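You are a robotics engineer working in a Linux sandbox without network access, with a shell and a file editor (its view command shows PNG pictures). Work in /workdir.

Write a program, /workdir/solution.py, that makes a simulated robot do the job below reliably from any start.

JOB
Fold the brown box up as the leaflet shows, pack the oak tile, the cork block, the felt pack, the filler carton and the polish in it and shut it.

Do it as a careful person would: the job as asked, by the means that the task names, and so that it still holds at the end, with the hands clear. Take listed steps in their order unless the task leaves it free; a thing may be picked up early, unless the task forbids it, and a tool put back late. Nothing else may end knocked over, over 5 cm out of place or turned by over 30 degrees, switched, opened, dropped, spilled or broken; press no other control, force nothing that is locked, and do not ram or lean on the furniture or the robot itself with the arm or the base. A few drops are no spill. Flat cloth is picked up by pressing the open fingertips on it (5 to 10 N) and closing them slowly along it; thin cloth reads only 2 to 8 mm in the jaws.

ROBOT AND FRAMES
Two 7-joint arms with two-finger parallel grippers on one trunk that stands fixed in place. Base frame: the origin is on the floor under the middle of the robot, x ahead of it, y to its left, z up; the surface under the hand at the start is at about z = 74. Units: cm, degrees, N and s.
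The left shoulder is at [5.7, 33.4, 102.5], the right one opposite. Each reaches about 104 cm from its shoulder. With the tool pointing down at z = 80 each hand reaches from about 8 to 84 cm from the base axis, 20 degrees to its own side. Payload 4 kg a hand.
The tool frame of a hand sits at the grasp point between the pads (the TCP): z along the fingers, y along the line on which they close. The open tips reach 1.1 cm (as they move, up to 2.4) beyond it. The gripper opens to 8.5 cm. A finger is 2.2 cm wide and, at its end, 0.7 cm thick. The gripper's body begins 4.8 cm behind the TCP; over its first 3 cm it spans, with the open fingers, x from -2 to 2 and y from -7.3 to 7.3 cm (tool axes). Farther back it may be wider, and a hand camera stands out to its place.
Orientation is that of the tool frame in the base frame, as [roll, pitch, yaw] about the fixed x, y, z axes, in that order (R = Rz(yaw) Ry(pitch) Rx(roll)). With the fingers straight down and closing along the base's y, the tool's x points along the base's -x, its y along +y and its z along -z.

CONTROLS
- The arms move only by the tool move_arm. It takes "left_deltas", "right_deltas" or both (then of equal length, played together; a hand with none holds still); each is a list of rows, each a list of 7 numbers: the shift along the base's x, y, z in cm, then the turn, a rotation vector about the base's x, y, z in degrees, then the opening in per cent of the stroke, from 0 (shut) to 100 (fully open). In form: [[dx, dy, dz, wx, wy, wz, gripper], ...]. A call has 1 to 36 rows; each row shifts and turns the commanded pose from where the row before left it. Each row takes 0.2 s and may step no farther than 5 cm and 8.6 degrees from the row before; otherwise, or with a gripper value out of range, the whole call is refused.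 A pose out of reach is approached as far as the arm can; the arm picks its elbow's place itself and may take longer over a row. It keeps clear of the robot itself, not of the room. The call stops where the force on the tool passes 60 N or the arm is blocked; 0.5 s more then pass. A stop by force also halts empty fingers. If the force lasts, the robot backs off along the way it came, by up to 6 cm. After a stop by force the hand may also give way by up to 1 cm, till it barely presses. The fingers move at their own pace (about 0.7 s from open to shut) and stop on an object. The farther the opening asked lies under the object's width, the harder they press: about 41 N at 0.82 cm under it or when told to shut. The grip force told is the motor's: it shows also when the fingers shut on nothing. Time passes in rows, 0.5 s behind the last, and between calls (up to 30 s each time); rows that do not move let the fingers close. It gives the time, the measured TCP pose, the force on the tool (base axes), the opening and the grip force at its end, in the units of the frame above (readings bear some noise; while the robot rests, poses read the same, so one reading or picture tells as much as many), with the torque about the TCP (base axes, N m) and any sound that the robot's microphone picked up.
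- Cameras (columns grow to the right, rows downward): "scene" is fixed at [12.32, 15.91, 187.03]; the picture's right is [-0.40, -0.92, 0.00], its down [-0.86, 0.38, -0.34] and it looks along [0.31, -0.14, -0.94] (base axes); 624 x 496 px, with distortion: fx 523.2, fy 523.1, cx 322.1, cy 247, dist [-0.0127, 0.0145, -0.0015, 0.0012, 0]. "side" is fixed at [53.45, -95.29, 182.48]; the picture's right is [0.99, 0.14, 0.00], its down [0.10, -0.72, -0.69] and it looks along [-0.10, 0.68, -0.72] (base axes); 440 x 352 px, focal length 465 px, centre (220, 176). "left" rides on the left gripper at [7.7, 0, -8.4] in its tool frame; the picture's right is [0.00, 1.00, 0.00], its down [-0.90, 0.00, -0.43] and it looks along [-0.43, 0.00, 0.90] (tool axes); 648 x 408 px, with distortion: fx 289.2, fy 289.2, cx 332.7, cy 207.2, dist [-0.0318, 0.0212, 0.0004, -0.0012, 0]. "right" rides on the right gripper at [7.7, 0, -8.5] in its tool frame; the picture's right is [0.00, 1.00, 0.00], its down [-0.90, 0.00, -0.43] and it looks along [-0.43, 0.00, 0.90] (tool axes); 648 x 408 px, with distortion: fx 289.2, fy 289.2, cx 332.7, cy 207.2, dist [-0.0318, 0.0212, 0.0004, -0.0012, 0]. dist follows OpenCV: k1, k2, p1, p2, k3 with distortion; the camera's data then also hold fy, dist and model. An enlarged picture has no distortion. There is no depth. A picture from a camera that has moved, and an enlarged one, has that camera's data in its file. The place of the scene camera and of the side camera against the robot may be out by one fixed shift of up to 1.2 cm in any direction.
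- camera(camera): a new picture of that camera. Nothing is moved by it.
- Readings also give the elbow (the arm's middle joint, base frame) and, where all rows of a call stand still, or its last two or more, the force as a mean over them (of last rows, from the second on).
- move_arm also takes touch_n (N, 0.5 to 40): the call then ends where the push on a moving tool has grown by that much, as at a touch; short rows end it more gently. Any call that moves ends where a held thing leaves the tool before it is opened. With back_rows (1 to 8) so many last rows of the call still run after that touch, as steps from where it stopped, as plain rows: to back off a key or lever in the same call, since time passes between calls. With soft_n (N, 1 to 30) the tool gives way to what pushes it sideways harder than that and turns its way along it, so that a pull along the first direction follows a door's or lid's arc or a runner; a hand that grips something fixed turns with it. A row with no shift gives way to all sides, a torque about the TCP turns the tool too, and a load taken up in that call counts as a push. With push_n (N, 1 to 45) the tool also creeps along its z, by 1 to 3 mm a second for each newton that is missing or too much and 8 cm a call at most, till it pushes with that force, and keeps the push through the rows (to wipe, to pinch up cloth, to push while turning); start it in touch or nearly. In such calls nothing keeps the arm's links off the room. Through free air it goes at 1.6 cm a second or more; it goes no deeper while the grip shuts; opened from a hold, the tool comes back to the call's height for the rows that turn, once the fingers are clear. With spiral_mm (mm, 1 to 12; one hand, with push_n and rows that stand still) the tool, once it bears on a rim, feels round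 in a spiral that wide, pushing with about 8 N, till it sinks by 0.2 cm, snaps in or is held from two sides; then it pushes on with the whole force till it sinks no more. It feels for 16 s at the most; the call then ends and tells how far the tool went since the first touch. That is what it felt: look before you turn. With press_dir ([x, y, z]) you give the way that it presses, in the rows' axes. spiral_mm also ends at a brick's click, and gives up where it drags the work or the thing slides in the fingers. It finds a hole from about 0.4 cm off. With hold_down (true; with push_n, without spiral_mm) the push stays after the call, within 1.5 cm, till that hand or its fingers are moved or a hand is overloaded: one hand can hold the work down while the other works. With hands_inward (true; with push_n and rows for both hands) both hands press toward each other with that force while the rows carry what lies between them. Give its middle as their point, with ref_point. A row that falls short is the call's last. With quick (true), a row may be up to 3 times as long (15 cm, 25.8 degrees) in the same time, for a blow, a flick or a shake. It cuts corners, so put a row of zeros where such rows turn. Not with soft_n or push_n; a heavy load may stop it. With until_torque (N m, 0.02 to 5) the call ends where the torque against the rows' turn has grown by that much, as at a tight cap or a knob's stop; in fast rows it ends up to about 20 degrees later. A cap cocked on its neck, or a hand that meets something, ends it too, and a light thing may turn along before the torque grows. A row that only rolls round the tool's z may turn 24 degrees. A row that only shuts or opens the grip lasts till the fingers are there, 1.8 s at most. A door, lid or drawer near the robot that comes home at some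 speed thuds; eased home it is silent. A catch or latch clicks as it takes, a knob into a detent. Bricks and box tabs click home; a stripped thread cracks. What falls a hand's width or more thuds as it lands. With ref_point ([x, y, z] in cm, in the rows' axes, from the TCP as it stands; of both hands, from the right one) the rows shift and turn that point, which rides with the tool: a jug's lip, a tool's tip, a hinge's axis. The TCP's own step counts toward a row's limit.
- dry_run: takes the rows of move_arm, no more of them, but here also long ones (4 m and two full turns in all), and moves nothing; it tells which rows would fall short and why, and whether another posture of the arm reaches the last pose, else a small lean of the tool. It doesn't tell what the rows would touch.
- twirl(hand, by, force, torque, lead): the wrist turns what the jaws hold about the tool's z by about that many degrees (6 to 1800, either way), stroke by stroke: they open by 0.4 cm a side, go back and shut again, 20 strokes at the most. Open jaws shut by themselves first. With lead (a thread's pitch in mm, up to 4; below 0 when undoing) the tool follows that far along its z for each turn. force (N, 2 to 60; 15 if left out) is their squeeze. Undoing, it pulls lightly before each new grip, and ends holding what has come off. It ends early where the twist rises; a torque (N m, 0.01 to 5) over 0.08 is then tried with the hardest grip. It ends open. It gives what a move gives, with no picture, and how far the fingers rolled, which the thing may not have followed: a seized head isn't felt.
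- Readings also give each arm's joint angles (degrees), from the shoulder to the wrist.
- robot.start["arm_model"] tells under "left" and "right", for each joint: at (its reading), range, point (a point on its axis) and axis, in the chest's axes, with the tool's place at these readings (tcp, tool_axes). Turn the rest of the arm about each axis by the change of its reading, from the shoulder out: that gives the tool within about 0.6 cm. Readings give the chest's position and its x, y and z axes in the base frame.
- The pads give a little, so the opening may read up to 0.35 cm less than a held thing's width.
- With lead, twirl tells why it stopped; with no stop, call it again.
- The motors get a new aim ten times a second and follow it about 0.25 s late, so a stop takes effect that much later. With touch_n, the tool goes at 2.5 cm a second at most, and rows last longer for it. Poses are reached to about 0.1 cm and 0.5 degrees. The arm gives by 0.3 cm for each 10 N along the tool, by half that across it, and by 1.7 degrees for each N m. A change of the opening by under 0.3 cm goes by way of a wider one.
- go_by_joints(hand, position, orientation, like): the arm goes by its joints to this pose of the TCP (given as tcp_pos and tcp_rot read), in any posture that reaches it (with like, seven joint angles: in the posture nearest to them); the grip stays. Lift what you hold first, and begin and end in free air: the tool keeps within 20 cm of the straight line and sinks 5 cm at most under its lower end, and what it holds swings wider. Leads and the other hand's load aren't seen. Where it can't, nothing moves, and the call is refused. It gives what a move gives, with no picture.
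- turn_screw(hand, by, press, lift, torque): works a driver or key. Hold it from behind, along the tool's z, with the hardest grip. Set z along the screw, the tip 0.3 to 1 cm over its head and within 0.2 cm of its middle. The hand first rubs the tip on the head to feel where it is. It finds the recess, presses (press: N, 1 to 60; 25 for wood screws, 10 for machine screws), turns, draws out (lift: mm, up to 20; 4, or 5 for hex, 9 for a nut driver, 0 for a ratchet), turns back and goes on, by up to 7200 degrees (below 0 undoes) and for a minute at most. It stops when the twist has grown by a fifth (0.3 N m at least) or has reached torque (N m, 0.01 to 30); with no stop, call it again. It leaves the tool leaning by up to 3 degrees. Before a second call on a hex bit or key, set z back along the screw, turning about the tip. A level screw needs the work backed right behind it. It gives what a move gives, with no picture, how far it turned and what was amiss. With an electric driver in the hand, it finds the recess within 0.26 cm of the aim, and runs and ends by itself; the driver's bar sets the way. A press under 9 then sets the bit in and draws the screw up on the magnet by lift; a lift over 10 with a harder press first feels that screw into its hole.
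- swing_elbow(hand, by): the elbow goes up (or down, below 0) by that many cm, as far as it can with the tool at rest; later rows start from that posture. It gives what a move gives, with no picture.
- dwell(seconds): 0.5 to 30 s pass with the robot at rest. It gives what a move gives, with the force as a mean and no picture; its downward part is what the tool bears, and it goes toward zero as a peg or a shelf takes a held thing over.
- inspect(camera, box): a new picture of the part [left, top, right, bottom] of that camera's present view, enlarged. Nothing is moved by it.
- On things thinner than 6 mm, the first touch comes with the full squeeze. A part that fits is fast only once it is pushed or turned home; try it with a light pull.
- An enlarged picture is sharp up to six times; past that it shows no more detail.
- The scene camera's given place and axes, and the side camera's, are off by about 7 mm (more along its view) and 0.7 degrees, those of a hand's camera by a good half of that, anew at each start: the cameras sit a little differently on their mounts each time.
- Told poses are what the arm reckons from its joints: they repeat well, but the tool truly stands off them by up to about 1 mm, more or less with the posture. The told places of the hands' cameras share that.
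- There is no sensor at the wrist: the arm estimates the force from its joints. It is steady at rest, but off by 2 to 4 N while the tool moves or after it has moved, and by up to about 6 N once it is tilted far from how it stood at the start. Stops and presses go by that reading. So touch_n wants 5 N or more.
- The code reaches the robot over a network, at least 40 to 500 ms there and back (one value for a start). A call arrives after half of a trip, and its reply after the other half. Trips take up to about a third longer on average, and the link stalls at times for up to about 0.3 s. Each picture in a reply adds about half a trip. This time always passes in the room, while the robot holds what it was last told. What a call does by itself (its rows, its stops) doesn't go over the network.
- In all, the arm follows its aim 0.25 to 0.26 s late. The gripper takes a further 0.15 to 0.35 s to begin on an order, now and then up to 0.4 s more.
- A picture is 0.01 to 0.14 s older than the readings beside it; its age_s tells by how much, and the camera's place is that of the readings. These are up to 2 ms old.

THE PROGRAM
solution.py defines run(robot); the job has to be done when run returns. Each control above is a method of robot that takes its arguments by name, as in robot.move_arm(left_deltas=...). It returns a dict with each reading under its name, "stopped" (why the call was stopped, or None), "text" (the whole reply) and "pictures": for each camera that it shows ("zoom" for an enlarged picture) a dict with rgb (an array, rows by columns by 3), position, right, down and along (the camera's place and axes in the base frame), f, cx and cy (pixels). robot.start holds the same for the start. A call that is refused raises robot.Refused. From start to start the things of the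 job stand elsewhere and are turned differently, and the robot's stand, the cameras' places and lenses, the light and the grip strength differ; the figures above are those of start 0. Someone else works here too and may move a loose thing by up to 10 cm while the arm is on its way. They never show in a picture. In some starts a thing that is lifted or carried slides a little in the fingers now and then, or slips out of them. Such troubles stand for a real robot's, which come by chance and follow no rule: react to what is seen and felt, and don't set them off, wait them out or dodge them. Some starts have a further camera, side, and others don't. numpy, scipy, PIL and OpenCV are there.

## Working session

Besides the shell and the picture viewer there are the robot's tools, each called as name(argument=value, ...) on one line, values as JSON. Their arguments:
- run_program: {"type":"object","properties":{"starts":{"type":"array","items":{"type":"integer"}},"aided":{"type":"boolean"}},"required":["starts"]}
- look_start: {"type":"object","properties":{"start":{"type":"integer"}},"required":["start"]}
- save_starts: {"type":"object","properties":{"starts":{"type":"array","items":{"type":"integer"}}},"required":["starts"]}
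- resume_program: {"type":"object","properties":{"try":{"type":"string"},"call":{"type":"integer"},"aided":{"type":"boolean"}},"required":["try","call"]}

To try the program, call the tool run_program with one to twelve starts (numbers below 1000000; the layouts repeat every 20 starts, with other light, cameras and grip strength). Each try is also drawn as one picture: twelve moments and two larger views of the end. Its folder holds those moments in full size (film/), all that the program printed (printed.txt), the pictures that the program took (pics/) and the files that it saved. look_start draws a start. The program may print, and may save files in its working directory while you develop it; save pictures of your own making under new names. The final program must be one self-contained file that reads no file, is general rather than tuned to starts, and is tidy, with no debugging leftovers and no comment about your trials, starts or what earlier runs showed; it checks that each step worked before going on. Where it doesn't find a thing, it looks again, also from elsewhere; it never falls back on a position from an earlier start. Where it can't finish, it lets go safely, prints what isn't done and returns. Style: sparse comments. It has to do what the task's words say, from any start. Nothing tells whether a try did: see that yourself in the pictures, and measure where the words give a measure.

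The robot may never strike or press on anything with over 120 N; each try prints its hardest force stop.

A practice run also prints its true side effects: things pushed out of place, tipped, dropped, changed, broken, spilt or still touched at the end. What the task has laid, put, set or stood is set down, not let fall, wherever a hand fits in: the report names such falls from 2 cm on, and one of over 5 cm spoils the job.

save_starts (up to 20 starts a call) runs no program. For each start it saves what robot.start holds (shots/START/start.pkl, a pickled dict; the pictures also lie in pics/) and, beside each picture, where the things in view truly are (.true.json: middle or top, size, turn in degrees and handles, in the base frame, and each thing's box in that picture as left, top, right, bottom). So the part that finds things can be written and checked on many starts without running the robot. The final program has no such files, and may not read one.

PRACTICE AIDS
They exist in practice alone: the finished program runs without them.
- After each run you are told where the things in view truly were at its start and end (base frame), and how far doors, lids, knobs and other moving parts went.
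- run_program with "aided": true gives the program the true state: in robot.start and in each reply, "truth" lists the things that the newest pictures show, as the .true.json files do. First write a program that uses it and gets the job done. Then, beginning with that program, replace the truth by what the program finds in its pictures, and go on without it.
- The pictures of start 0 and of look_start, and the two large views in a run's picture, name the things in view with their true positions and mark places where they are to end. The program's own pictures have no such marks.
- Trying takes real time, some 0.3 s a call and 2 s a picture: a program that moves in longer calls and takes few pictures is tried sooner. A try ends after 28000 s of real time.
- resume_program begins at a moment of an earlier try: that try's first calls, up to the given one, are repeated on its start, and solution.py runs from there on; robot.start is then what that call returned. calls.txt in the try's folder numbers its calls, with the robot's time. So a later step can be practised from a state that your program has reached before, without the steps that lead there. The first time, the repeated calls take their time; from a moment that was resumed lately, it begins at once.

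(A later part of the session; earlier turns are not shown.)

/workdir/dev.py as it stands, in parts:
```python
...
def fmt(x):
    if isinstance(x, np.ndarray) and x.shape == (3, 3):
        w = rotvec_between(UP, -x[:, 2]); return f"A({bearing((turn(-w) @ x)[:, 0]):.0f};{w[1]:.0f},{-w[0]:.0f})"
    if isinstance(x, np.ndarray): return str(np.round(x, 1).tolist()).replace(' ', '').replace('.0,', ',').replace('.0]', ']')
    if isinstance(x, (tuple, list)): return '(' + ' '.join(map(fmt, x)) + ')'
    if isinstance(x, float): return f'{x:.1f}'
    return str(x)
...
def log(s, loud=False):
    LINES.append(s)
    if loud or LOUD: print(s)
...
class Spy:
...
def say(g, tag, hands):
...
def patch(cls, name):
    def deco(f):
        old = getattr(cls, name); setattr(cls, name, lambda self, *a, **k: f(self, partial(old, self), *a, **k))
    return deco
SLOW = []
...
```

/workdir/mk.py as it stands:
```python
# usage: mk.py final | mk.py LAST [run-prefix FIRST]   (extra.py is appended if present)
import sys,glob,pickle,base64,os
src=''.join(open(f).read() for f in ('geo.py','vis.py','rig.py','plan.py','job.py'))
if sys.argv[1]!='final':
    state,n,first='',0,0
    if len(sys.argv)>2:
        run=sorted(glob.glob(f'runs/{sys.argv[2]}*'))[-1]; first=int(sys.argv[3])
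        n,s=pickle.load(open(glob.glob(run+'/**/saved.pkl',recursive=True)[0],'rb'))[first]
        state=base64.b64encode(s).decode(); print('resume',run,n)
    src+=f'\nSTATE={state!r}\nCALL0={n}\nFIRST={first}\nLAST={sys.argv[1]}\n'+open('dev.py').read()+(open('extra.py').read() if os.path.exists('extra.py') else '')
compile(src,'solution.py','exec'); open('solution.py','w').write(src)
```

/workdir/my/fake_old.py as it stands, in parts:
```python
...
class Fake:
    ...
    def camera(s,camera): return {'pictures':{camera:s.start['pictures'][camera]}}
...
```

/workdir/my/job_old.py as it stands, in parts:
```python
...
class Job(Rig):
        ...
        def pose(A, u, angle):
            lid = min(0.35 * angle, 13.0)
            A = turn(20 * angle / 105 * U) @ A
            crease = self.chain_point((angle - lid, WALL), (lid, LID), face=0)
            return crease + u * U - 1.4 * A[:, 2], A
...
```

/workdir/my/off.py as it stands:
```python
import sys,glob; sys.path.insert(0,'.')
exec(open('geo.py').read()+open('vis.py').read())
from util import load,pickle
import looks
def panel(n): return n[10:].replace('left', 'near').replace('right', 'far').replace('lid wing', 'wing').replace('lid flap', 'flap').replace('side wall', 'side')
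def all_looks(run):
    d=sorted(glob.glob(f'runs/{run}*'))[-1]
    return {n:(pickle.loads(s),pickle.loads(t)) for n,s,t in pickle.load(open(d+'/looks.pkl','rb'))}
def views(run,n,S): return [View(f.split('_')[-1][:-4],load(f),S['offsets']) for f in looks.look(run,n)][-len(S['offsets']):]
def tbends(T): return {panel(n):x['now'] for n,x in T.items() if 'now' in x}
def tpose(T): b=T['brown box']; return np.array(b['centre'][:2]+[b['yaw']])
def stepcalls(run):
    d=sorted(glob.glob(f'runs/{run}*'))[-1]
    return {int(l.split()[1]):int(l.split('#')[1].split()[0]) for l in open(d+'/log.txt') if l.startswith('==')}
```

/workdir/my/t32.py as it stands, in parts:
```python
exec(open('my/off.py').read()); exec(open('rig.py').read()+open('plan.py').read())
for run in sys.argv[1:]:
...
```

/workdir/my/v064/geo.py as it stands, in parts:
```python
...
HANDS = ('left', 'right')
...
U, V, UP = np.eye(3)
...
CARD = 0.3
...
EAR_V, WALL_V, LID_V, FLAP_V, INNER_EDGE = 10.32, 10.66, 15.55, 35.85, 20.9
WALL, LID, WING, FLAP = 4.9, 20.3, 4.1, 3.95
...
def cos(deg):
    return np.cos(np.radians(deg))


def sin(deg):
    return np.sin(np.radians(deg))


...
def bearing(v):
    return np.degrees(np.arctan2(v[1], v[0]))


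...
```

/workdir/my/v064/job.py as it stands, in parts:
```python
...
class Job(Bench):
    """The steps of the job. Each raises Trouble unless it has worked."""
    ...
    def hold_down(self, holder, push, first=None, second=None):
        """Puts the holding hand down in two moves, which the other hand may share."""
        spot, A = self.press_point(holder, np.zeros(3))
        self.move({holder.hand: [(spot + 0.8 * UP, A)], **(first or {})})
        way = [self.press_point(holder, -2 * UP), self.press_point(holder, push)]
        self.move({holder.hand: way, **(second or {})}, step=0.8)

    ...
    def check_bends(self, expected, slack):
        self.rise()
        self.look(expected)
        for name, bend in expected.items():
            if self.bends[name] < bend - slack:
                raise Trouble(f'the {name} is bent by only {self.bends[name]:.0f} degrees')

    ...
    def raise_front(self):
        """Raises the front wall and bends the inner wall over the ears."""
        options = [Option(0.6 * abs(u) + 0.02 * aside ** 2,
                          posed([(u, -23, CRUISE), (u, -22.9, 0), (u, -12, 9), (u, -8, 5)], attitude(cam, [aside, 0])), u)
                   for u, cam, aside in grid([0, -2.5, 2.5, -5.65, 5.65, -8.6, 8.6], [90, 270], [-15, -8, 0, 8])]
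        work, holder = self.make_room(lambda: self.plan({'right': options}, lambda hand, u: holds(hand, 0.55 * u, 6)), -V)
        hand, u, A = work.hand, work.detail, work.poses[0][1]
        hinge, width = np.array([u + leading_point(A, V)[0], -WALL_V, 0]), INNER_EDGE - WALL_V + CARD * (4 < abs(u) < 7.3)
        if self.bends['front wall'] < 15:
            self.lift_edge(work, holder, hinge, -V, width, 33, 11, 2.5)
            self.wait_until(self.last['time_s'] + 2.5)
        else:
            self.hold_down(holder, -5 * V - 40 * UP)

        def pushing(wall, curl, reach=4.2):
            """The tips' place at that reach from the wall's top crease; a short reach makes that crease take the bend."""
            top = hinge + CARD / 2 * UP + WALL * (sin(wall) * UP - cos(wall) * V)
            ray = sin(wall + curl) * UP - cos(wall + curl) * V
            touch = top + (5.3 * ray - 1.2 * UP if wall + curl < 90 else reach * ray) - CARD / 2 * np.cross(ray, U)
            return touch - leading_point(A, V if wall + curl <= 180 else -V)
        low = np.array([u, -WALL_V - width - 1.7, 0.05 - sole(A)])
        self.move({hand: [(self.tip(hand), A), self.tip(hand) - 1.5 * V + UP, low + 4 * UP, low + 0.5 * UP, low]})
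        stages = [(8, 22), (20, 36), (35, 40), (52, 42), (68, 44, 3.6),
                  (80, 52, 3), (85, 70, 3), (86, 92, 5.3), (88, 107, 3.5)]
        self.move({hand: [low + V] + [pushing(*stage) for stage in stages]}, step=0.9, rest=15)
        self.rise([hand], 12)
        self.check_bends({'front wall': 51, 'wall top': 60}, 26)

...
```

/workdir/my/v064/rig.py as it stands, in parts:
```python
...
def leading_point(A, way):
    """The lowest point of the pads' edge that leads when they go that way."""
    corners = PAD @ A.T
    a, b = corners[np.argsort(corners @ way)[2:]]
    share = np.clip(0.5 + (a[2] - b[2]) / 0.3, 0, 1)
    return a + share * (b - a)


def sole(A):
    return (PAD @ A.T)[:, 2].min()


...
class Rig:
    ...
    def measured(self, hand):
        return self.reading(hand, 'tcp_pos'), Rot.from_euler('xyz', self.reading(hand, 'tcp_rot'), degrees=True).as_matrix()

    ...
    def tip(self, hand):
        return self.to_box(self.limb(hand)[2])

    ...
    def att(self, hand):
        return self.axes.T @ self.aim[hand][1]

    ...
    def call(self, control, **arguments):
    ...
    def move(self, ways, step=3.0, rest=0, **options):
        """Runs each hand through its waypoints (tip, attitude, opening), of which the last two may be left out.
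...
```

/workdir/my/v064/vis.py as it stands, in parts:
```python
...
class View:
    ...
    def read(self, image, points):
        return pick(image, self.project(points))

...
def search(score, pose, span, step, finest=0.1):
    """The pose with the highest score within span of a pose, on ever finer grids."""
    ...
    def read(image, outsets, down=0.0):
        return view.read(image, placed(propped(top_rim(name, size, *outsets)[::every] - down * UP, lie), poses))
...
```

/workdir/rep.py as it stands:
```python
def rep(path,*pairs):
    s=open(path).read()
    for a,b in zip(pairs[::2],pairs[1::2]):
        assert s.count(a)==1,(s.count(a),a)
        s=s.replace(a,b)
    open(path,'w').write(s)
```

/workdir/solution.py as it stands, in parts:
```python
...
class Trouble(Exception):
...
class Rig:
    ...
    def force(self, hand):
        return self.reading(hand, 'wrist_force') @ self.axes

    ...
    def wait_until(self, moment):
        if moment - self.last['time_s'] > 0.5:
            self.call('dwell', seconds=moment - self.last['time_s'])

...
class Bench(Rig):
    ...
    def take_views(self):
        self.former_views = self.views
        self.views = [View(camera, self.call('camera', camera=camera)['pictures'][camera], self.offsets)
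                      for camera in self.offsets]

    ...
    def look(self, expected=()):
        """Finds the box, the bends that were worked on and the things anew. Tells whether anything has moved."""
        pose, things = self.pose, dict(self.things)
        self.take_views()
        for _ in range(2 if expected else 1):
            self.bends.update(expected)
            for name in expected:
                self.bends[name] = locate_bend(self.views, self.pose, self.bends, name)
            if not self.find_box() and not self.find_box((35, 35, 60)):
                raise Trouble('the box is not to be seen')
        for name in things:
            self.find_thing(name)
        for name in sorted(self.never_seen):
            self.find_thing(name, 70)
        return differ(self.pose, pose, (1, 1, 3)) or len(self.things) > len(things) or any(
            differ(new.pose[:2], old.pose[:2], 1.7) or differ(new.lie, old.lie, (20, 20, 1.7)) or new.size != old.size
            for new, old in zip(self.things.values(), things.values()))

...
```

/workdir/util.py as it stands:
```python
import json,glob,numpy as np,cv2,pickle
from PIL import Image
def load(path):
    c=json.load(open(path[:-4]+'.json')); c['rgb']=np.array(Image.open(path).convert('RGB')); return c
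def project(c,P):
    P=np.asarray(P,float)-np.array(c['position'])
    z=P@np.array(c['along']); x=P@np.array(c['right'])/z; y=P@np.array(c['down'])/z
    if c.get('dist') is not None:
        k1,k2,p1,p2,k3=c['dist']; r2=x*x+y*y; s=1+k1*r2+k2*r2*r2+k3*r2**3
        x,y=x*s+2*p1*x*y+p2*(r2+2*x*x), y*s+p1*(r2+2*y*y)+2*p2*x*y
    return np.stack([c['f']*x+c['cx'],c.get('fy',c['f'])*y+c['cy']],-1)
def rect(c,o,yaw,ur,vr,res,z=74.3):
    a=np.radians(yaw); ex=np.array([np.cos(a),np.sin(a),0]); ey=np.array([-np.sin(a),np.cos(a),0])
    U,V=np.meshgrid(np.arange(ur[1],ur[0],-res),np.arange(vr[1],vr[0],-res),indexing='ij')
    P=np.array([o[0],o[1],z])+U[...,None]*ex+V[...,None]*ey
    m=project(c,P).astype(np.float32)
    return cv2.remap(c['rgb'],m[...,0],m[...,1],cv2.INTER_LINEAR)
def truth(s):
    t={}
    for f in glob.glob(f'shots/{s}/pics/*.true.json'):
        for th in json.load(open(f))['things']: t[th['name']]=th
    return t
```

View /workdir/my/m.png

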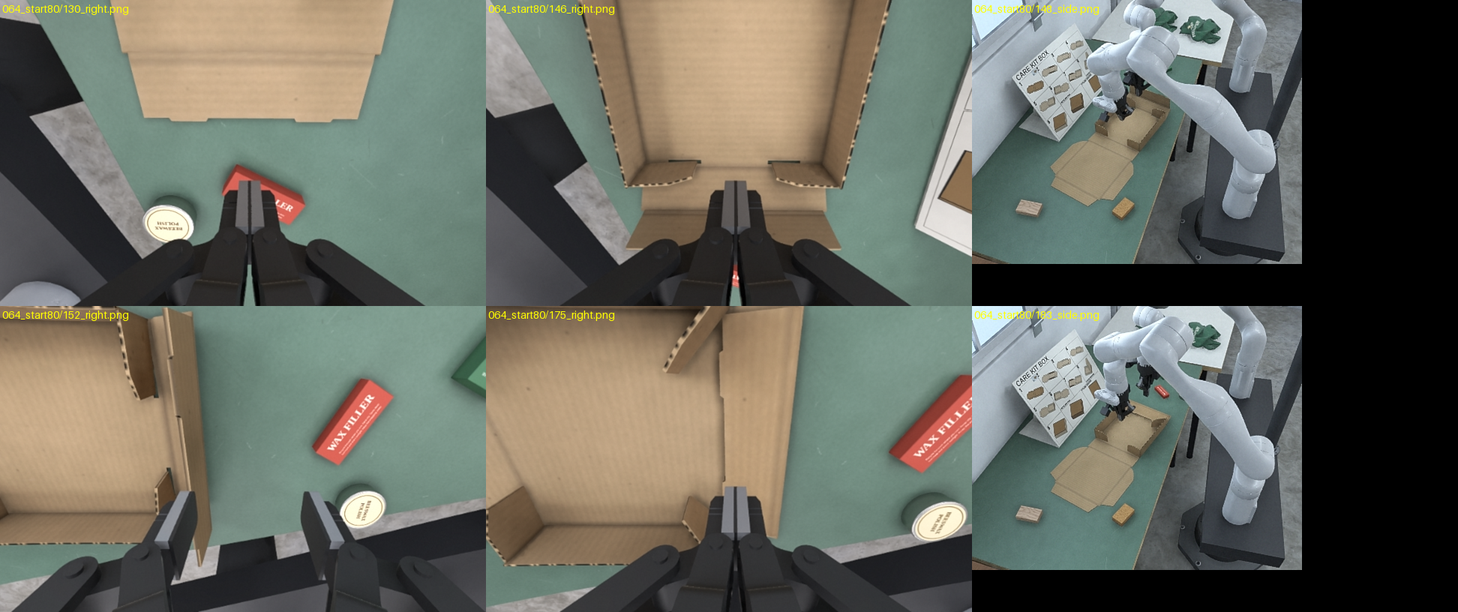

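run_program(starts=[80], aided=true)

```text
start 80: the program ran to its end; ended at 308 s after 152 calls; force stops 0; side effects: none; picture: runs/065_start80/film.png
truly, at the start (base frame, cm): brown box middle [49.1, 3.0, 74.1], turned -19.0 degrees; oak tile middle [72.7, 48.7, 74.9], turned 90.0 degrees; brown box inside top [49.2, 3.2, 74.3], turned -19.0 degrees; cork block middle [42.5, 42.2, 74.9], turned 64.0 degrees; felt pack middle [41.7, -38.6, 74.9], turned -134.0 degrees; filler carton middle [40.6, -24.7, 74.8], turned -48.0 degrees; polish middle [30.2, -24.5, 74.9], turned 159.0 degrees; brown box right front ear middle [56.8, -13.6, 74.1], turned to -0.0 degrees (shut 90.0, open 0.0); brown box inner wall middle [43.1, -14.6, 74.1], turned to 0.0 degrees (shut 90.0, open 0.0); brown box wall top middle [44.0, -12.1, 74.1], turned to 0.0 degrees (shut 90.0, open 0.0); brown box front wall middle [44.9, -9.4, 74.1], turned to -0.0 degrees (shut 90.0, open 0.0); brown box right side middle [61.1, -1.1, 74.1], turned to 0.0 degrees (shut 90.0, open 0.0); brown box left lid wing middle [46.5, 31.4, 74.1], turned to 0.0 degrees (shut 90.0, open 0.0); brown box left front ear middle [32.9, -5.5, 74.1], turned to -0.0 degrees (shut 90.0, open 0.0); brown box left back ear middle [41.4, 19.4, 74.1], turned to 0.0 degrees (shut 90.0, open 0.0); brown box lid middle [57.4, 27.4, 74.1], turned to 0.0 degrees (shut 90.0, open 0.0)
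truly, at the end (base frame, cm): brown box middle [48.4, 2.6, 74.1], turned -19.0 degrees; oak tile middle [72.7, 48.7, 74.9], turned 90.0 degrees; brown box inside top [48.4, 2.7, 74.3], turned -19.0 degrees; cork block middle [42.5, 42.2, 74.9], turned 64.0 degrees; felt pack middle [41.7, -38.6, 74.9], turned -134.0 degrees; filler carton middle [40.6, -24.7, 74.8], turned -48.0 degrees; polish middle [30.2, -24.5, 74.9], turned 159.0 degrees; brown box wall top middle [45.0, -7.2, 79.0], turned to 92.0 degrees (shut 90.0, open 0.0); brown box inner wall middle [45.1, -6.9, 76.6], turned to 87.2 degrees (shut 90.0, open 0.0); brown box front wall middle [44.8, -7.5, 76.6], turned to 89.4 degrees (shut 90.0, open 0.0); brown box right front ear middle [51.8, -9.6, 76.6], turned to 89.6 degrees (shut 90.0, open 0.0); brown box left back ear middle [44.8, 14.6, 76.6], turned to 92.8 degrees (shut 90.0, open 0.0); brown box right back ear middle [58.7, 9.7, 76.6], turned to 93.0 degrees (shut 90.0, open 0.0); brown box back wall middle [52.7, 14.9, 74.2], turned to 0.2 degrees (shut 90.0, open 0.0); brown box left side middle [38.8, 5.9, 76.6], turned to 90.5 degrees (shut 90.0, open 0.0); brown box right side middle [57.9, -0.8, 76.6], turned to 90.4 degrees (shut 90.0, open 0.0)
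truly, parts that move: brown box right front ear turns from 90 (shut) to 0 (open) degrees: -0 at the start, -75.9 to 163.5 on the way, 89.6 at the end; brown box inner wall turns from 90 (shut) to 0 (open) degrees: 0 at the start, -0.7 to 109.9 on the way, 87.2 at the end; brown box wall top turns from 90 (shut) to 0 (open) degrees: 0 at the start, 0 to 98.4 on the way, 92 at the end; brown box front wall turns from 90 (shut) to 0 (open) degrees: -0 at the start, -0 to 90.8 on the way, 89.4 at the end; brown box right side turns from 90 (shut) to 0 (open) degrees: 0 at the start, 0 to 160.1 on the way, 90.4 at the end; brown box left lid wing turns from 90 (shut) to 0 (open) degrees: 0 at the start, 0 to 0 on the way, 0 at the end; brown box left front ear turns from 90 (shut) to 0 (open) degrees: -0 at the start, -75 to 165.6 on the way, 89.6 at the end; brown box left back ear turns from 90 (shut) to 0 (open) degrees: 0 at the start, -74.9 to 163.6 on the way, 92.8 at the end
DONE #152 t306 cpu69
```

```bash
cd /workdir && sed -n 112,128p runs/064_start80/calls.txt | tr '\n' ';'; echo; grep -A36 "^== 7" runs/065_start80/log.txt | cut -c1-160; cat > my/peek.py <<'E'
import numpy as np
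def run(robot):
    s=robot.start
    print({k:np.round(s[k],1).tolist() for k in ('right_tcp_pos','right_wrist_force','left_wrist_force') if k in s})
    T={}
    for c in ('scene','right','left'): T.update({x['name']:x for x in robot.camera(camera=c)['truth']})
    print({n[10:]:x['now'] for n,x in T.items() if 'now' in x and ('front' in n or 'wall' in n)})
E
cp my/peek.py solution.py
```

```text
112 226.0 s camera;113 229.2 s move_arm;114 231.1 s move_arm;115 232.9 s move_arm;116 237.2 s move_arm;117 240.5 s dwell;118 242.6 s move_arm;119 250.6 s move_arm;120 253.3 s move_arm;121 255.4 s move_arm;122 257.0 s move_arm;123 257.2 s camera;124 257.6 s camera;125 258.0 s camera;126 258.3 s camera;127 266.5 s move_arm;128 268.4 s go_by_joints;
== 7 raise the front wall #107 t224
 plan r c7 [0,-23,9]A(-90;8,-0) sw12 r1.7 + l c1 [0,6,9]A(0;-0,8) sw32 r3.5 gap4.9
 #108 t232 travel l:[-0.1,6,9] F[0,-1,0] r:[-0,-22.9,8.9] F[1,1,0] 
 look #112 err[-0,-0,-0.4]
 #113 t237 hold_down l:[-0.1,6,1.2] F[0,-2,0] r:[-0.1,-22.7,0.8] F[0,-0,-1] 
 #114 t238 hold_down l:[-0.1,6,0.2] F[2,4,39] r:[0,-22.7,0] F[2,1,7] 
 #115 t240 lift_edge r:[-0,-22.1,0.1] F[-0,-13,10] 
 #116 t245 lift_edge r:[-0,-20,5.7] F[2,-6,0] iw=14 wt=19 fw=18 
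 #118 t251 raise_front r:[0,-22.6,0] F[1,0,-1] iw=-1 wt=5 fw=4 
 #120 t261 raise_front r:[0.1,-6.1,4.6] F[-0,-1,6] Ffe=97 iw=15 wt=86 fw=91 Nfe=98 Ns=90 
 #121 t263 rise r:[0.2,-6,11.9] F[1,1,-1] Ffe=93 iw=4 wt=48 fw=51 
 #122 t264 rise l:[-0.1,6,9] F[1,-1,-1] Nfe=94 
 look #126 err[-0,0.1,-0.5] fw=46/51 wt=56/48 iw=0/4 cor[-0.5,-0.4,0.5]
== 8 lock the front wall #126 t264
 plan r c2 [0,-18.9,11.5]A(0;-0,-0) sw32 r6.9 + l c1 [0,6,9]A(0;-0,8) sw32 r3.5 gap3.8
 #127 t275 travel l:[-0.1,6,9] F[1,0,0] r:[0.1,-18.9,11.4] F[0,-1,-0] w5.80/0 
 look #131 err[-0,0.1,-0.6] wt=53/48 iw=0/4 Ns=94/90 cor[-0.5,-0.4,0.5]
 #132 t281 hold_down l:[-0.1,6,1.1] F[0,-0,-1] r:[-0,-18.9,7.2] F[1,1,0] w5.80/0 
 #133 t282 hold_down l:[-0.1,6,0.2] F[2,4,38] 
 #134 t284 persist r:[0,-15.6,7.2] F[-1,1,0] w5.80/0 wt=52 fw=59 
 #135 t285 persist r:[-0,-12.8,7.4] F[0,1,0] w5.80/0 wt=55 fw=75 
 #136 t287 persist r:[-0,-11.1,6.2] F[-0,1,1] w5.80/0 iw=6 wt=67 fw=84 
 #137 t288 persist r:[0,-10.1,4.7] F[1,-1,1] w5.84/0 iw=9 wt=82 fw=91 
 #138 t289 persist r:[0,-9.8,2.8] F[0,3,5] w6.08/3 iw=20 wt=98 
 #139 t291 persist r:[0,-9.1,2] F[-0,2,5] w4.36/3 iw=40 
 #140 t292 persist r:[0,-9.5,1.1] F[1,1,3] w2.96/1 iw=57 Nfe=92 
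 #141 t293 persist r:[-0.1,-9.9,1.2] F[-2,6,0] w2.28/19 box[0,-0.2,0.6,0] Ffe=90 iw=68 wt=93 fw=89 Nfe=90 
 #142 t295 persist r:[-0.1,-10.4,1.3] F[1,8,-4] w1.72/20 iw=91 wt=78 
 #143 t296 persist r:[-0.1,-10.8,1.4] F[-0,10,-6] w0.92/20 box[-0,-0.5,0.6,0] iw=110 wt=70 
 #144 t298 persist r:[0,-10.4,0.9] F[-1,1,-1] w3.04/0 iw=102 wt=77 
 #145 t300 persist r:[0,-10.3,6.8] F[-1,1,-1] w3.04/0 
 #146 t301 lock_front r:[0,-10.2,6.5] F[0,1,-1] 
SOUND #147 click, click
 #147 t304 lock_front r:[-0,-9.8,4.6] F[2,10,14] iw=87 wt=92 
 #148 t306 rise l:[-0.2,5.6,9] F[1,-1,-0] r:[0.1,-9.8,8.8] F[1,1,0] 
 look #152 err[-0,0,-0.5] wt=97/92 Ns=95/90 Nfe=86/90 cor[-0.5,-0.4,0.5]
DONE #152 t306 cpu69
```

resume_program(try="runs/064_start80", call=120, aided=true)

```text
start 80: the program ran to its end; ended at 255 s after 3 calls; force stops 0; side effects: kit box is still touched; kit box inner is still touched; picture: runs/066_start80/film.png
truly, at the start (base frame, cm): brown box middle [49.1, 3.0, 74.1], turned -19.0 degrees; oak tile middle [72.7, 48.7, 74.9], turned 90.0 degrees; brown box inside top [49.2, 3.2, 74.3], turned -19.0 degrees; cork block middle [42.5, 42.2, 74.9], turned 64.0 degrees; felt pack middle [41.7, -38.6, 74.9], turned -134.0 degrees; filler carton middle [40.6, -24.7, 74.8], turned -48.0 degrees; polish middle [30.2, -24.5, 74.9], turned 159.0 degrees; brown box right front ear middle [56.8, -13.6, 74.1], turned to -0.0 degrees (shut 90.0, open 0.0); brown box inner wall middle [43.1, -14.6, 74.1], turned to 0.0 degrees (shut 90.0, open 0.0); brown box wall top middle [44.0, -12.1, 74.1], turned to 0.0 degrees (shut 90.0, open 0.0); brown box front wall middle [44.9, -9.4, 74.1], turned to -0.0 degrees (shut 90.0, open 0.0); brown box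 right side middle [61.1, -1.1, 74.1], turned to 0.0 degrees (shut 90.0, open 0.0); brown box left lid wing middle [46.5, 31.4, 74.1], turned to 0.0 degrees (shut 90.0, open 0.0); brown box left front ear middle [32.9, -5.5, 74.1], turned to -0.0 degrees (shut 90.0, open 0.0); brown box left back ear middle [41.4, 19.4, 74.1], turned to 0.0 degrees (shut 90.0, open 0.0); brown box lid middle [57.4, 27.4, 74.1], turned to 0.0 degrees (shut 90.0, open 0.0)
truly, at the end (base frame, cm): brown box middle [48.8, 3.0, 74.1], turned -19.0 degrees; oak tile middle [72.7, 48.7, 74.9], turned 90.0 degrees; brown box inside top [48.9, 3.2, 74.3], turned -19.0 degrees; cork block middle [42.5, 42.2, 74.9], turned 64.0 degrees; felt pack middle [41.7, -38.6, 74.9], turned -134.0 degrees; filler carton middle [40.6, -24.7, 74.8], turned -48.0 degrees; polish middle [30.2, -24.5, 74.9], turned 159.0 degrees; brown box inner wall middle [45.7, -5.9, 79.0], turned to 24.2 degrees (shut 90.0, open 0.0); brown box wall top middle [44.8, -8.5, 78.9], turned to 87.2 degrees (shut 90.0, open 0.0); brown box back wall middle [53.1, 15.4, 74.1], turned to 0.2 degrees (shut 90.0, open 0.0); brown box front wall middle [45.0, -7.9, 76.4], turned to 68.3 degrees (shut 90.0, open 0.0); brown box left back ear middle [45.2, 15.0, 76.6], turned to 93.4 degrees (shut 90.0, open 0.0); brown box right back ear middle [59.2, 10.2, 76.6], turned to 92.3 degrees (shut 90.0, open 0.0); brown box left front ear middle [38.3, -1.8, 76.6], turned to 141.6 degrees (shut 90.0, open 0.0); brown box right front ear middle [54.0, -7.3, 76.6], turned to 140.9 degrees (shut 90.0, open 0.0); brown box left side middle [39.2, 6.4, 76.6], turned to 90.1 degrees (shut 90.0, open 0.0)
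truly, parts that move: brown box right front ear turns from 90 (shut) to 0 (open) degrees: -0 at the start, -76 to 163.8 on the way, 140.9 at the end; brown box inner wall turns from 90 (shut) to 0 (open) degrees: 0 at the start, -1.6 to 24.2 on the way, 24.2 at the end; brown box wall top turns from 90 (shut) to 0 (open) degrees: 0 at the start, 0 to 88 on the way, 87.2 at the end; brown box front wall turns from 90 (shut) to 0 (open) degrees: -0 at the start, -0 to 68.3 on the way, 68.3 at the end; brown box right side turns from 90 (shut) to 0 (open) degrees: 0 at the start, 0 to 160.1 on the way, 87.2 at the end; brown box left lid wing turns from 90 (shut) to 0 (open) degrees: 0 at the start, 0 to 0 on the way, 0 at the end; brown box left front ear turns from 90 (shut) to 0 (open) degrees: -0 at the start, -74.5 to 165.4 on the way, 141.6 at the end; brown box left back ear turns from 90 (shut) to 0 (open) degrees: 0 at the start, -74.4 to 164.7 on the way, 93.4 at the end
{'right_tcp_pos': [46.8, -2.8, 81.5], 'right_wrist_force': [-2.3, -3.6, 14.5], 'left_wrist_force': [0.6, 2.1, 39.7]}
{'inner wall': 24.2, 'wall top': 87.3, 'back wall': 0.2, 'front wall': 68.3, 'left front ear': 141.6, 'right front ear': 140.9}
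```

```bash
cd /workdir && cat > extra.py <<'E'
LOUD = True
STAGES = [(8, 22), (20, 36), (35, 40), (52, 42), (68, 44, 3.6), (80, 52, 3), (85, 70, 3), (86, 92, 5.3), (88, 107, 3.5)]
def run(robot):
    spy = Spy(robot); g = Job(spy); g.opening = dict.fromkeys(HANDS, 0.0); hand = 'right'
    for c in ('scene', 'right', 'left'): g.call('camera', camera=c)
    R = g.measured(hand)[1]; g.pose[2] = bearing(R[:, 0]) + 90; A = g.att(hand); u = 0
    hinge, width = np.array([u + leading_point(A, V)[0], -WALL_V, 0]), INNER_EDGE - WALL_V
    low = np.array([u, -WALL_V - width - 1.7, 0.05 - sole(A)])
    g.pose[:2] += (g.axes @ (g.tip(hand) - low))[:2]
    log(fmt(A)); say(g, 'start', HANDS)
    def pushing(wall, curl, reach=4.2):
        top = hinge + CARD / 2 * UP + WALL * (sin(wall) * UP - cos(wall) * V)
        ray = sin(wall + curl) * UP - cos(wall + curl) * V
        touch = top + (5.3 * ray - 1.2 * UP if wall + curl < 90 else reach * ray) - CARD / 2 * np.cross(ray, U)
        return touch - leading_point(A, V if wall + curl <= 180 else -V)
    for p in [low + V] + [pushing(*stage) for stage in STAGES]: g.move({hand: [p]}, step=0.9)
E
python3 mk.py 8
```

```text
(no output)
```

resume_program(try="runs/064_start80", call=118, aided=true)

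```text
start 80: the program ran to its end; ended at 259 s after 13 calls; force stops 0; side effects: kit box is still touched; picture: runs/067_start80/film.png
truly, at the start (base frame, cm): brown box middle [49.1, 3.0, 74.1], turned -19.0 degrees; oak tile middle [72.7, 48.7, 74.9], turned 90.0 degrees; brown box inside top [49.2, 3.2, 74.3], turned -19.0 degrees; cork block middle [42.5, 42.2, 74.9], turned 64.0 degrees; felt pack middle [41.7, -38.6, 74.9], turned -134.0 degrees; filler carton middle [40.6, -24.7, 74.8], turned -48.0 degrees; polish middle [30.2, -24.5, 74.9], turned 159.0 degrees; brown box right front ear middle [56.8, -13.6, 74.1], turned to -0.0 degrees (shut 90.0, open 0.0); brown box inner wall middle [43.1, -14.6, 74.1], turned to 0.0 degrees (shut 90.0, open 0.0); brown box wall top middle [44.0, -12.1, 74.1], turned to 0.0 degrees (shut 90.0, open 0.0); brown box front wall middle [44.9, -9.4, 74.1], turned to -0.0 degrees (shut 90.0, open 0.0); brown box right side middle [61.1, -1.1, 74.1], turned to 0.0 degrees (shut 90.0, open 0.0); brown box left lid wing middle [46.5, 31.4, 74.1], turned to 0.0 degrees (shut 90.0, open 0.0); brown box left front ear middle [32.9, -5.5, 74.1], turned to -0.0 degrees (shut 90.0, open 0.0); brown box left back ear middle [41.4, 19.4, 74.1], turned to 0.0 degrees (shut 90.0, open 0.0); brown box lid middle [57.4, 27.4, 74.1], turned to 0.0 degrees (shut 90.0, open 0.0)
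truly, at the end (base frame, cm): brown box middle [48.8, 3.0, 74.1], turned -19.0 degrees; oak tile middle [72.7, 48.7, 74.9], turned 90.0 degrees; brown box inside top [48.9, 3.2, 74.3], turned -19.0 degrees; cork block middle [42.5, 42.2, 74.9], turned 64.0 degrees; felt pack middle [41.7, -38.6, 74.9], turned -134.0 degrees; filler carton middle [40.6, -24.7, 74.8], turned -48.0 degrees; polish middle [30.2, -24.5, 74.9], turned 159.0 degrees; brown box back wall middle [53.1, 15.4, 74.1], turned to 0.3 degrees (shut 90.0, open 0.0); brown box left back ear middle [45.0, 15.1, 76.7], turned to 93.4 degrees (shut 90.0, open 0.0); brown box right back ear middle [59.3, 10.2, 76.7], turned to 92.3 degrees (shut 90.0, open 0.0); brown box left side middle [39.1, 6.4, 76.6], turned to 87.3 degrees (shut 90.0, open 0.0); brown box right side middle [58.5, -0.4, 76.6], turned to 87.2 degrees (shut 90.0, open 0.0); brown box left front ear middle [38.5, -4.1, 76.7], turned to 93.9 degrees (shut 90.0, open 0.0); brown box right front ear middle [52.4, -9.0, 76.7], turned to 92.9 degrees (shut 90.0, open 0.0); brown box lid middle [57.3, 27.3, 74.2], turned to -0.2 degrees (shut 90.0, open 0.0); brown box front wall middle [44.5, -9.4, 74.2], turned to -0.0 degrees (shut 90.0, open 0.0)
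truly, parts that move: brown box right front ear turns from 90 (shut) to 0 (open) degrees: -0 at the start, -76 to 163.8 on the way, 92.9 at the end; brown box inner wall turns from 90 (shut) to 0 (open) degrees: 0 at the start, -1.6 to 0 on the way, -1.5 at the end; brown box wall top turns from 90 (shut) to 0 (open) degrees: 0 at the start, 0 to 3.1 on the way, 3.1 at the end; brown box front wall turns from 90 (shut) to 0 (open) degrees: -0 at the start, -0 to -0 on the way, -0 at the end; brown box right side turns from 90 (shut) to 0 (open) degrees: 0 at the start, 0 to 160.1 on the way, 87.2 at the end; brown box left lid wing turns from 90 (shut) to 0 (open) degrees: 0 at the start, 0 to 0 on the way, 0 at the end; brown box left front ear turns from 90 (shut) to 0 (open) degrees: -0 at the start, -74.5 to 165.4 on the way, 93.9 at the end; brown box left back ear turns from 90 (shut) to 0 (open) degrees: 0 at the start, -74.4 to 164.7 on the way, 93.4 at the end
A(-90;-0,-0)
 #3 t243 start l:[0,-51.2,0.5] F[1,-3,41] r:[-0,-22.6,0] F[-0,-0,-1] box[-0.1,-45.1,-179.9,0] iw=-2 wt=3 Nbe=93 Fbe=92 Ns=87 Fs=87 Nfe=94 
 #4 t245 run r:[-0,-21.5,0.1] F[-0,-1,1] 
 #5 t246 run r:[-0,-21.3,2.2] F[-1,0,-1] 
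 #6 t248 run r:[0,-19.4,5] F[1,-1,0] 
 #7 t250 run r:[0.1,-17.3,6.9] F[1,0,-1] 
 #8 t251 run r:[0,-14.5,8.3] F[1,0,-1] Ffe=93 
 #9 t252 run r:[0,-12.4,8.2] F[1,-1,-1] 
 #10 t254 run r:[0.1,-10.7,7.3] F[-0,-1,-2] 
 #11 t255 run r:[0.1,-9.5,6.5] F[1,-1,-1] 
 #12 t257 run r:[0,-6.8,5.4] F[-0,-1,-0] 
 #13 t259 run r:[-0.1,-6.4,4.3] F[-1,-1,-1]
```

```bash
cd /workdir && rm extra.py; cat > my/t35.py <<'E'
exec(open('my/off.py').read())
import re
for d in sorted(glob.glob('runs/04[4-9]_*')+glob.glob('runs/05[0-9]_*')+glob.glob('runs/06[0-5]_*')):
    try: k=stepcalls(d[5:]); L=all_looks(d[5:])
    except Exception: continue
    if 7 not in k or 8 not in k: continue
    ns=sorted(L); i=ns.index(k[8]) if k[8] in ns else None
    if i is None or i+2>=len(ns): continue
    t=tbends(L[ns[i]][1]); b=L[ns[i+1]][0]['bends']; c=L[ns[i+2]][0]['bends']
    txt=open(d+'/log.txt').read(); s=txt.split('== 7')[1].split('== 8')[0]; lf=[l for l in s.split('\n') if 'lift_edge' in l][-1]
    s8=txt.split('== 8')[1].split('== 9')[0]
    print(d[5:8],d[14:],'true %.0f %.0f %.0f'%(t['front wall'],t['wall top'],t['inner wall']),'est %.0f %.0f / %.0f %.0f'%(b['front wall'],b['wall top'],c['front wall'],c['wall top']),'' if re.search(r'wt=\d\d',lf) else 'NOLIFT',s8.count('TROUBLE') or '',end=' ;; ')
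E
python3 my/t35.py
```

```text
044 0 true 51 55 7 est 49 64 / 90 95   ;; 044 1 true 51 55 9 est 49 64 / 90 95   ;; 044 2 true 50 55 10 est 51 62 / 90 95   ;; 044 3 true 50 55 9 est 49 62 / 90 95 NOLIFT  ;; 044 5 true 51 55 9 est 51 62 / 90 95   ;; 044 7 true 50 32 36 est 47 66 / 48 65  5 ;; 044 8 true 51 56 8 est 51 62 / 90 95   ;; 044 9 true 50 55 9 est 52 61 / 90 95 NOLIFT  ;; 045 35 true 52 43 7 est 49 52 / 90 95   ;; 045 7 true 48 51 1 est 47 54 / 90 95   ;; 046 11 true 50 52 1 est 50 54 / 90 95   ;; 046 12 true 50 46 4 est 50 49 / 90 95  1 ;; 046 13 true 50 46 4 est 48 54 / 90 95   ;; 046 14 true 51 46 7 est 49 54 / 90 95   ;; 046 16 true 48 51 1 est 41 61 / 90 95 NOLIFT  ;; 046 17 true 50 47 4 est 50 51 / 90 95   ;; 046 18 true 50 39 14 est 40 62 / 90 95   ;; 046 4 true 50 37 12 est 49 48 / 90 95   ;; 054 45 true 51 45 8 est 49 55 / 90 95   ;; 054 46 true 50 48 1 est 47 55 / 90 95   ;; 054 52 true 50 47 1 est 49 50 / 90 95   ;; 054 54 true 50 41 12 est 49 53 / 90 95   ;; 058 1011 true 50 48 5 est 43 60 / 90 95   ;; 058 1018 true 50 46 8 est 50 52 / 90 95   ;; 058 64 true 35 48 8 est 35 57 / 90 95 NOLIFT  ;; 058 67 true 50 51 1 est 44 58 / 90 95 NOLIFT  ;; 059 1002 true 50 47 6 est 51 52 / 90 95   ;; 059 1005 true 50 51 1 est 49 54 / 90 95   ;; 059 1009 true 50 46 7 est 49 53 / 90 95   ;; 059 1011 true 50 46 6 est 43 59 / 90 95   ;; 059 1013 true 50 49 1 est 50 51 / 90 95   ;; 059 1016 true 37 51 5 est 33 59 / 90 95 NOLIFT  ;; 059 64 true 39 51 4 est 38 55 / 90 95 NOLIFT  ;; 059 67 true 50 47 5 est 44 58 / 90 95   ;; 061 1000 true 50 46 7 est 49 53 / 90 95   ;; 061 1001 true 51 46 4 est 51 50 / 90 95   ;; 061 1003 true 51 47 6 est 52 51 / 90 95   ;; 061 1006 true 50 46 1 est 50 48 / 90 95   ;; 061 1008 true 51 47 7 est 51 52 / 90 95   ;; 061 1010 true 50 46 1 est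 48 52 / 90 95   ;; 061 1015 true 49 49 1 est 47 53 / 90 95 NOLIFT  ;; 061 1017 true 50 39 14 est 45 56 / 90 95   ;; 065 80 true 51 48 4 est 46 56 / 90 95   ;; 
```

```bash
cd /workdir && cat > my/e74.py <<'E'
from rep import rep
rep('job.py','''            self.wait_until(self.last['time_s'] + 2.5)
        else:
            self.hold_down(holder, -5 * V - 40 * UP)
''','''            self.take_views()
            bend = locate_bend(self.views, self.pose, {**self.bends, 'front wall': 15}, 'front wall')
            if bend < 15 and self.force(hand) @ V > -4:
                raise Trouble('its edge has not come up')
            self.call('dwell', seconds=2)
            stages, slack = [(8, 22), (20, 36), (35, 40), (52, 42), (68, 44, 3.6)], 11
        else:
            self.hold_down(holder, -5 * V - 40 * UP)
            stages, slack = [(wall, 90 - wall, -1.2) for wall in (20, 40, 60, 80)], 22
''','''        stages = [(8, 22), (20, 36), (35, 40), (52, 42), (68, 44, 3.6),
                  (80, 52, 3), (85, 70, 3), (86, 92, 5.3), (88, 107, 3.5)]
''','''        stages += [(80, 52, 3), (85, 70, 3), (86, 92, 5.3), (88, 107, 3.5)]
''',"self.check_bends({'front wall': 51, 'wall top': 60}, 26)","self.check_bends({'front wall': 51, 'wall top': 53}, slack)")
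E
PYTHONPATH=. python3 my/e74.py
cat >> dev.py <<'E'
_lb = locate_bend
def locate_bend(views, pose, bends, name):
    r = _lb(views, pose, bends, name)
    if bends[name] == 15: log(f' LIFT {r}')
    return r
E
cat > extra.py <<'E'
SLOW.append(('raise_front', 9))
@patch(Job, 'attempt')
def _(g, old, title, step):
    if 'raise' in title: g.pose = np.array([48.8, 3.0, -19.]); g.opening = dict.fromkeys(HANDS, 0.); g.aim = {h: g.measured(h) for h in HANDS}; g.look({'front wall': 51, 'wall top': 53})
    return old(title, step)
E
python3 mk.py 8 065_start80 7; sed -i 's/^CALL0=.*/CALL0=126/' solution.py
```

```text
resume runs/065_start80 107
```

resume_program(try="runs/064_start80", call=126, aided=true)

```text
start 80: the program ran to its end; ended at 341 s after 55 calls; force stops 0; side effects: none; picture: runs/068_start80/film.png
truly, at the start (base frame, cm): brown box middle [49.1, 3.0, 74.1], turned -19.0 degrees; oak tile middle [72.7, 48.7, 74.9], turned 90.0 degrees; brown box inside top [49.2, 3.2, 74.3], turned -19.0 degrees; cork block middle [42.5, 42.2, 74.9], turned 64.0 degrees; felt pack middle [41.7, -38.6, 74.9], turned -134.0 degrees; filler carton middle [40.6, -24.7, 74.8], turned -48.0 degrees; polish middle [30.2, -24.5, 74.9], turned 159.0 degrees; brown box right front ear middle [56.8, -13.6, 74.1], turned to -0.0 degrees (shut 90.0, open 0.0); brown box inner wall middle [43.1, -14.6, 74.1], turned to 0.0 degrees (shut 90.0, open 0.0); brown box wall top middle [44.0, -12.1, 74.1], turned to 0.0 degrees (shut 90.0, open 0.0); brown box front wall middle [44.9, -9.4, 74.1], turned to -0.0 degrees (shut 90.0, open 0.0); brown box right side middle [61.1, -1.1, 74.1], turned to 0.0 degrees (shut 90.0, open 0.0); brown box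 left lid wing middle [46.5, 31.4, 74.1], turned to 0.0 degrees (shut 90.0, open 0.0); brown box left front ear middle [32.9, -5.5, 74.1], turned to -0.0 degrees (shut 90.0, open 0.0); brown box left back ear middle [41.4, 19.4, 74.1], turned to 0.0 degrees (shut 90.0, open 0.0); brown box lid middle [57.4, 27.4, 74.1], turned to 0.0 degrees (shut 90.0, open 0.0)
truly, at the end (base frame, cm): brown box middle [48.6, 2.7, 74.2], turned -19.0 degrees; oak tile middle [72.7, 48.7, 74.9], turned 90.0 degrees; brown box inside top [48.6, 2.8, 74.3], turned -19.0 degrees; cork block middle [42.5, 42.2, 74.9], turned 64.0 degrees; felt pack middle [41.7, -38.6, 74.9], turned -134.0 degrees; filler carton middle [40.6, -24.7, 74.8], turned -48.0 degrees; polish middle [30.2, -24.5, 74.9], turned 159.0 degrees; brown box wall top middle [45.1, -7.1, 79.0], turned to 94.8 degrees (shut 90.0, open 0.0); brown box inner wall middle [45.3, -6.7, 76.6], turned to 84.3 degrees (shut 90.0, open 0.0); brown box front wall middle [45.0, -7.4, 76.6], turned to 89.5 degrees (shut 90.0, open 0.0); brown box left back ear middle [45.0, 14.7, 76.5], turned to 93.4 degrees (shut 90.0, open 0.0); brown box right back ear middle [58.9, 9.9, 76.5], turned to 92.2 degrees (shut 90.0, open 0.0); brown box back wall middle [52.9, 15.1, 74.2], turned to 0.3 degrees (shut 90.0, open 0.0); brown box left side middle [39.1, 6.0, 76.6], turned to 91.5 degrees (shut 90.0, open 0.0); brown box right side middle [58.1, -0.7, 76.6], turned to 91.4 degrees (shut 90.0, open 0.0); brown box lid middle [57.1, 27.0, 74.2], turned to -0.3 degrees (shut 90.0, open 0.0)
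truly, parts that move: brown box right front ear turns from 90 (shut) to 0 (open) degrees: -0 at the start, -0 to 140.6 on the way, 89.6 at the end; brown box inner wall turns from 90 (shut) to 0 (open) degrees: 0 at the start, 0 to 109.2 on the way, 84.3 at the end; brown box wall top turns from 90 (shut) to 0 (open) degrees: 0 at the start, 0 to 97.2 on the way, 94.8 at the end; brown box front wall turns from 90 (shut) to 0 (open) degrees: -0 at the start, -0 to 89.9 on the way, 89.5 at the end; brown box right side turns from 90 (shut) to 0 (open) degrees: 0 at the start, 0 to 91.4 on the way, 91.4 at the end; brown box left lid wing turns from 90 (shut) to 0 (open) degrees: 0 at the start, 0 to 0 on the way, 0 at the end; brown box left front ear turns from 90 (shut) to 0 (open) degrees: -0 at the start, -0 to 141.2 on the way, 89.6 at the end; brown box left back ear turns from 90 (shut) to 0 (open) degrees: 0 at the start, 0 to 93.4 on the way, 93.4 at the end
DONE #181 t339 cpu14
```

```bash
cd /workdir && cut -c1-150 runs/068_start80/log.txt | grep -v "persist\|hold_down"
```

```text
== 7 raise the front wall #126 t258
 look #130 err[-0.1,0.1,-0.2] wt=57/48 iw=0/9 Nbe=90/93
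 plan r c0 [0,-23,9]A(90;-0,-0) sw32 r1.7 + l c4 [0,6,9]A(90;-0,16) sw32 r2.7 gap3.2
 #131 t266 travel l:[-0,6,9] F[1,-0,-1] r:[0,-23,9.1] F[-0,0,-2] box[0.1,-0.1,0.2,0] iw=9 Nbe=93 Fbe=92 wt=48 Ffe=93 fw=35 Nfe=94 Ns=90 Fs=90 
 look #135 err[-0.1,0.1,-0.2] wt=57/48 iw=0/9 Nbe=90/93
 #138 t275 raise_front r:[-0.1,-22.6,0.1] F[-1,0,-1] 
 #139 t276  s0 r:[-0.1,-21.6,0.2] F[1,1,0] 
 #140 t278  s1 r:[-0.1,-16.5,0.7] F[0,1,-1] 
 #141 t279  s2 r:[-0.1,-15.7,2.2] F[-1,-3,0] fw=40 
 #142 t280  s3 r:[-0.1,-14.5,3.4] F[1,-2,-2] fw=59 
 #143 t282  s4 r:[-0.1,-12.9,4] F[0,-3,0] fw=79 
 #144 t284  s5 r:[-0.1,-10.7,7.4] F[-1,1,1] iw=11 wt=58 fw=71 
 #145 t285  s6 r:[-0.1,-9.5,6.6] F[-1,-0,0] iw=13 wt=71 fw=75 
 #146 t287  s7 r:[-0.1,-6.8,5.5] F[-1,1,1] iw=15 wt=81 fw=83 
 #147 t291  s8 r:[-0.1,-6.3,4.5] F[1,-1,2] wt=90 fw=88 
 #147 t291 raise_front r:[-0.1,-6.3,4.5] F[1,-1,2] 
 #148 t292 rise r:[-0.2,-6.3,12.1] F[-0,1,-1] iw=10 wt=49 fw=48 
 #149 t294 rise l:[0,5.9,9.1] F[1,-1,1] 
 look #153 err[-0.1,0.1,-0.3] wt=57/49 iw=0/10
== 8 lock the front wall #153 t294
 plan r c3 [0,-18.9,11.5]A(0;-0,-0) sw32 r6.9 + l c1 [0,6,9]A(90;-0,8) sw32 r3.2 gap6.4
 #154 t304 travel l:[-0,5.9,9] F[0,-1,-0] r:[-0.1,-18.9,11.6] F[-1,1,-0] w5.80/0 
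 elbow right 17->32.0 q[5,29,-31,107,19,49,-64]
 look #159 err[-0.1,0.1,-0.3] wt=59/49 iw=0/10
STOP #168 stopped in row 1 (right hand): the held thing left the tool; the commanded pose is now the measured one
 #175 t333 lock_front r:[0,-10.2,6.6] F[1,1,0] 
SOUND #176 click, click
 #176 t337 lock_front r:[0,-10.1,4.9] F[1,2,22] iw=84 wt=95 
 #177 t339 rise l:[-0,5.9,8.9] F[1,-2,-0] r:[0.1,-10.1,8.8] F[-0,-0,-1] 
 look #181 err[-0.1,0.1,-0.4] Nfe=86/90
DONE #181 t339 cpu14
```

```bash
cd /workdir && python3 - <<'E'
import sys; sys.path.insert(0,'.')
from rep import rep
rep('job.py',"for wall in (20, 40, 60, 80)], 22","for wall in (20, 40, 60, 80)] + [(86, 55, 1.5)], 22")
E
sed -i "s/'raise_front', 9/'raise_front', 10/" extra.py; python3 mk.py 8 065_start80 7; sed -i 's/^CALL0=.*/CALL0=126/' solution.py
```

```text
resume runs/065_start80 107
```

resume_program(try="runs/064_start80", call=126, aided=true)

```text
start 80: the program ran to its end; ended at 339 s after 55 calls; force stops 0; side effects: none; picture: runs/069_start80/film.png
truly, at the start (base frame, cm): brown box middle [49.1, 3.0, 74.1], turned -19.0 degrees; oak tile middle [72.7, 48.7, 74.9], turned 90.0 degrees; brown box inside top [49.2, 3.2, 74.3], turned -19.0 degrees; cork block middle [42.5, 42.2, 74.9], turned 64.0 degrees; felt pack middle [41.7, -38.6, 74.9], turned -134.0 degrees; filler carton middle [40.6, -24.7, 74.8], turned -48.0 degrees; polish middle [30.2, -24.5, 74.9], turned 159.0 degrees; brown box right front ear middle [56.8, -13.6, 74.1], turned to -0.0 degrees (shut 90.0, open 0.0); brown box inner wall middle [43.1, -14.6, 74.1], turned to 0.0 degrees (shut 90.0, open 0.0); brown box wall top middle [44.0, -12.1, 74.1], turned to 0.0 degrees (shut 90.0, open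 0.0); brown box front wall middle [44.9, -9.4, 74.1], turned to -0.0 degrees (shut 90.0, open 0.0); brown box right side middle [61.1, -1.1, 74.1], turned to 0.0 degrees (shut 90.0, open 0.0); brown box left lid wing middle [46.5, 31.4, 74.1], turned to 0.0 degrees (shut 90.0, open 0.0); brown box left front ear middle [32.9, -5.5, 74.1], turned to -0.0 degrees (shut 90.0, open 0.0); brown box left back ear middle [41.4, 19.4, 74.1], turned to 0.0 degrees (shut 90.0, open 0.0); brown box lid middle [57.4, 27.4, 74.1], turned to 0.0 degrees (shut 90.0, open 0.0)
truly, at the end (base frame, cm): brown box middle [48.5, 2.6, 74.1], turned -19.0 degrees; oak tile middle [72.7, 48.7, 74.9], turned 90.0 degrees; brown box inside top [48.6, 2.8, 74.3], turned -19.0 degrees; cork block middle [42.5, 42.2, 74.9], turned 64.0 degrees; felt pack middle [41.7, -38.6, 74.9], turned -134.0 degrees; filler carton middle [40.6, -24.7, 74.8], turned -48.0 degrees; polish middle [30.2, -24.5, 74.9], turned 159.0 degrees; brown box wall top middle [45.1, -7.1, 79.0], turned to 94.8 degrees (shut 90.0, open 0.0); brown box inner wall middle [45.2, -6.8, 76.6], turned to 84.4 degrees (shut 90.0, open 0.0); brown box front wall middle [45.0, -7.4, 76.6], turned to 89.5 degrees (shut 90.0, open 0.0); brown box left back ear middle [45.0, 14.7, 76.5], turned to 93.4 degrees (shut 90.0, open 0.0); brown box right back ear middle [58.8, 9.8, 76.5], turned to 92.3 degrees (shut 90.0, open 0.0); brown box back wall middle [52.9, 15.0, 74.2], turned to 0.4 degrees (shut 90.0, open 0.0); brown box left side middle [39.0, 6.0, 76.6], turned to 91.5 degrees (shut 90.0, open 0.0); brown box right side middle [58.0, -0.7, 76.6], turned to 91.4 degrees (shut 90.0, open 0.0); brown box lid middle [57.1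, 26.9, 74.2], turned to -0.4 degrees (shut 90.0, open 0.0)
truly, parts that move: brown box right front ear turns from 90 (shut) to 0 (open) degrees: -0 at the start, -0 to 93 on the way, 89.6 at the end; brown box inner wall turns from 90 (shut) to 0 (open) degrees: 0 at the start, 0 to 110 on the way, 84.4 at the end; brown box wall top turns from 90 (shut) to 0 (open) degrees: 0 at the start, 0 to 98.1 on the way, 94.8 at the end; brown box front wall turns from 90 (shut) to 0 (open) degrees: -0 at the start, -0 to 90.6 on the way, 89.5 at the end; brown box right side turns from 90 (shut) to 0 (open) degrees: 0 at the start, 0 to 91.4 on the way, 91.4 at the end; brown box left lid wing turns from 90 (shut) to 0 (open) degrees: 0 at the start, 0 to 0 on the way, 0 at the end; brown box left front ear turns from 90 (shut) to 0 (open) degrees: -0 at the start, -0 to 93.9 on the way, 89.6 at the end; brown box left back ear turns from 90 (shut) to 0 (open) degrees: 0 at the start, 0 to 93.4 on the way, 93.4 at the end
DONE #181 t338 cpu15
```

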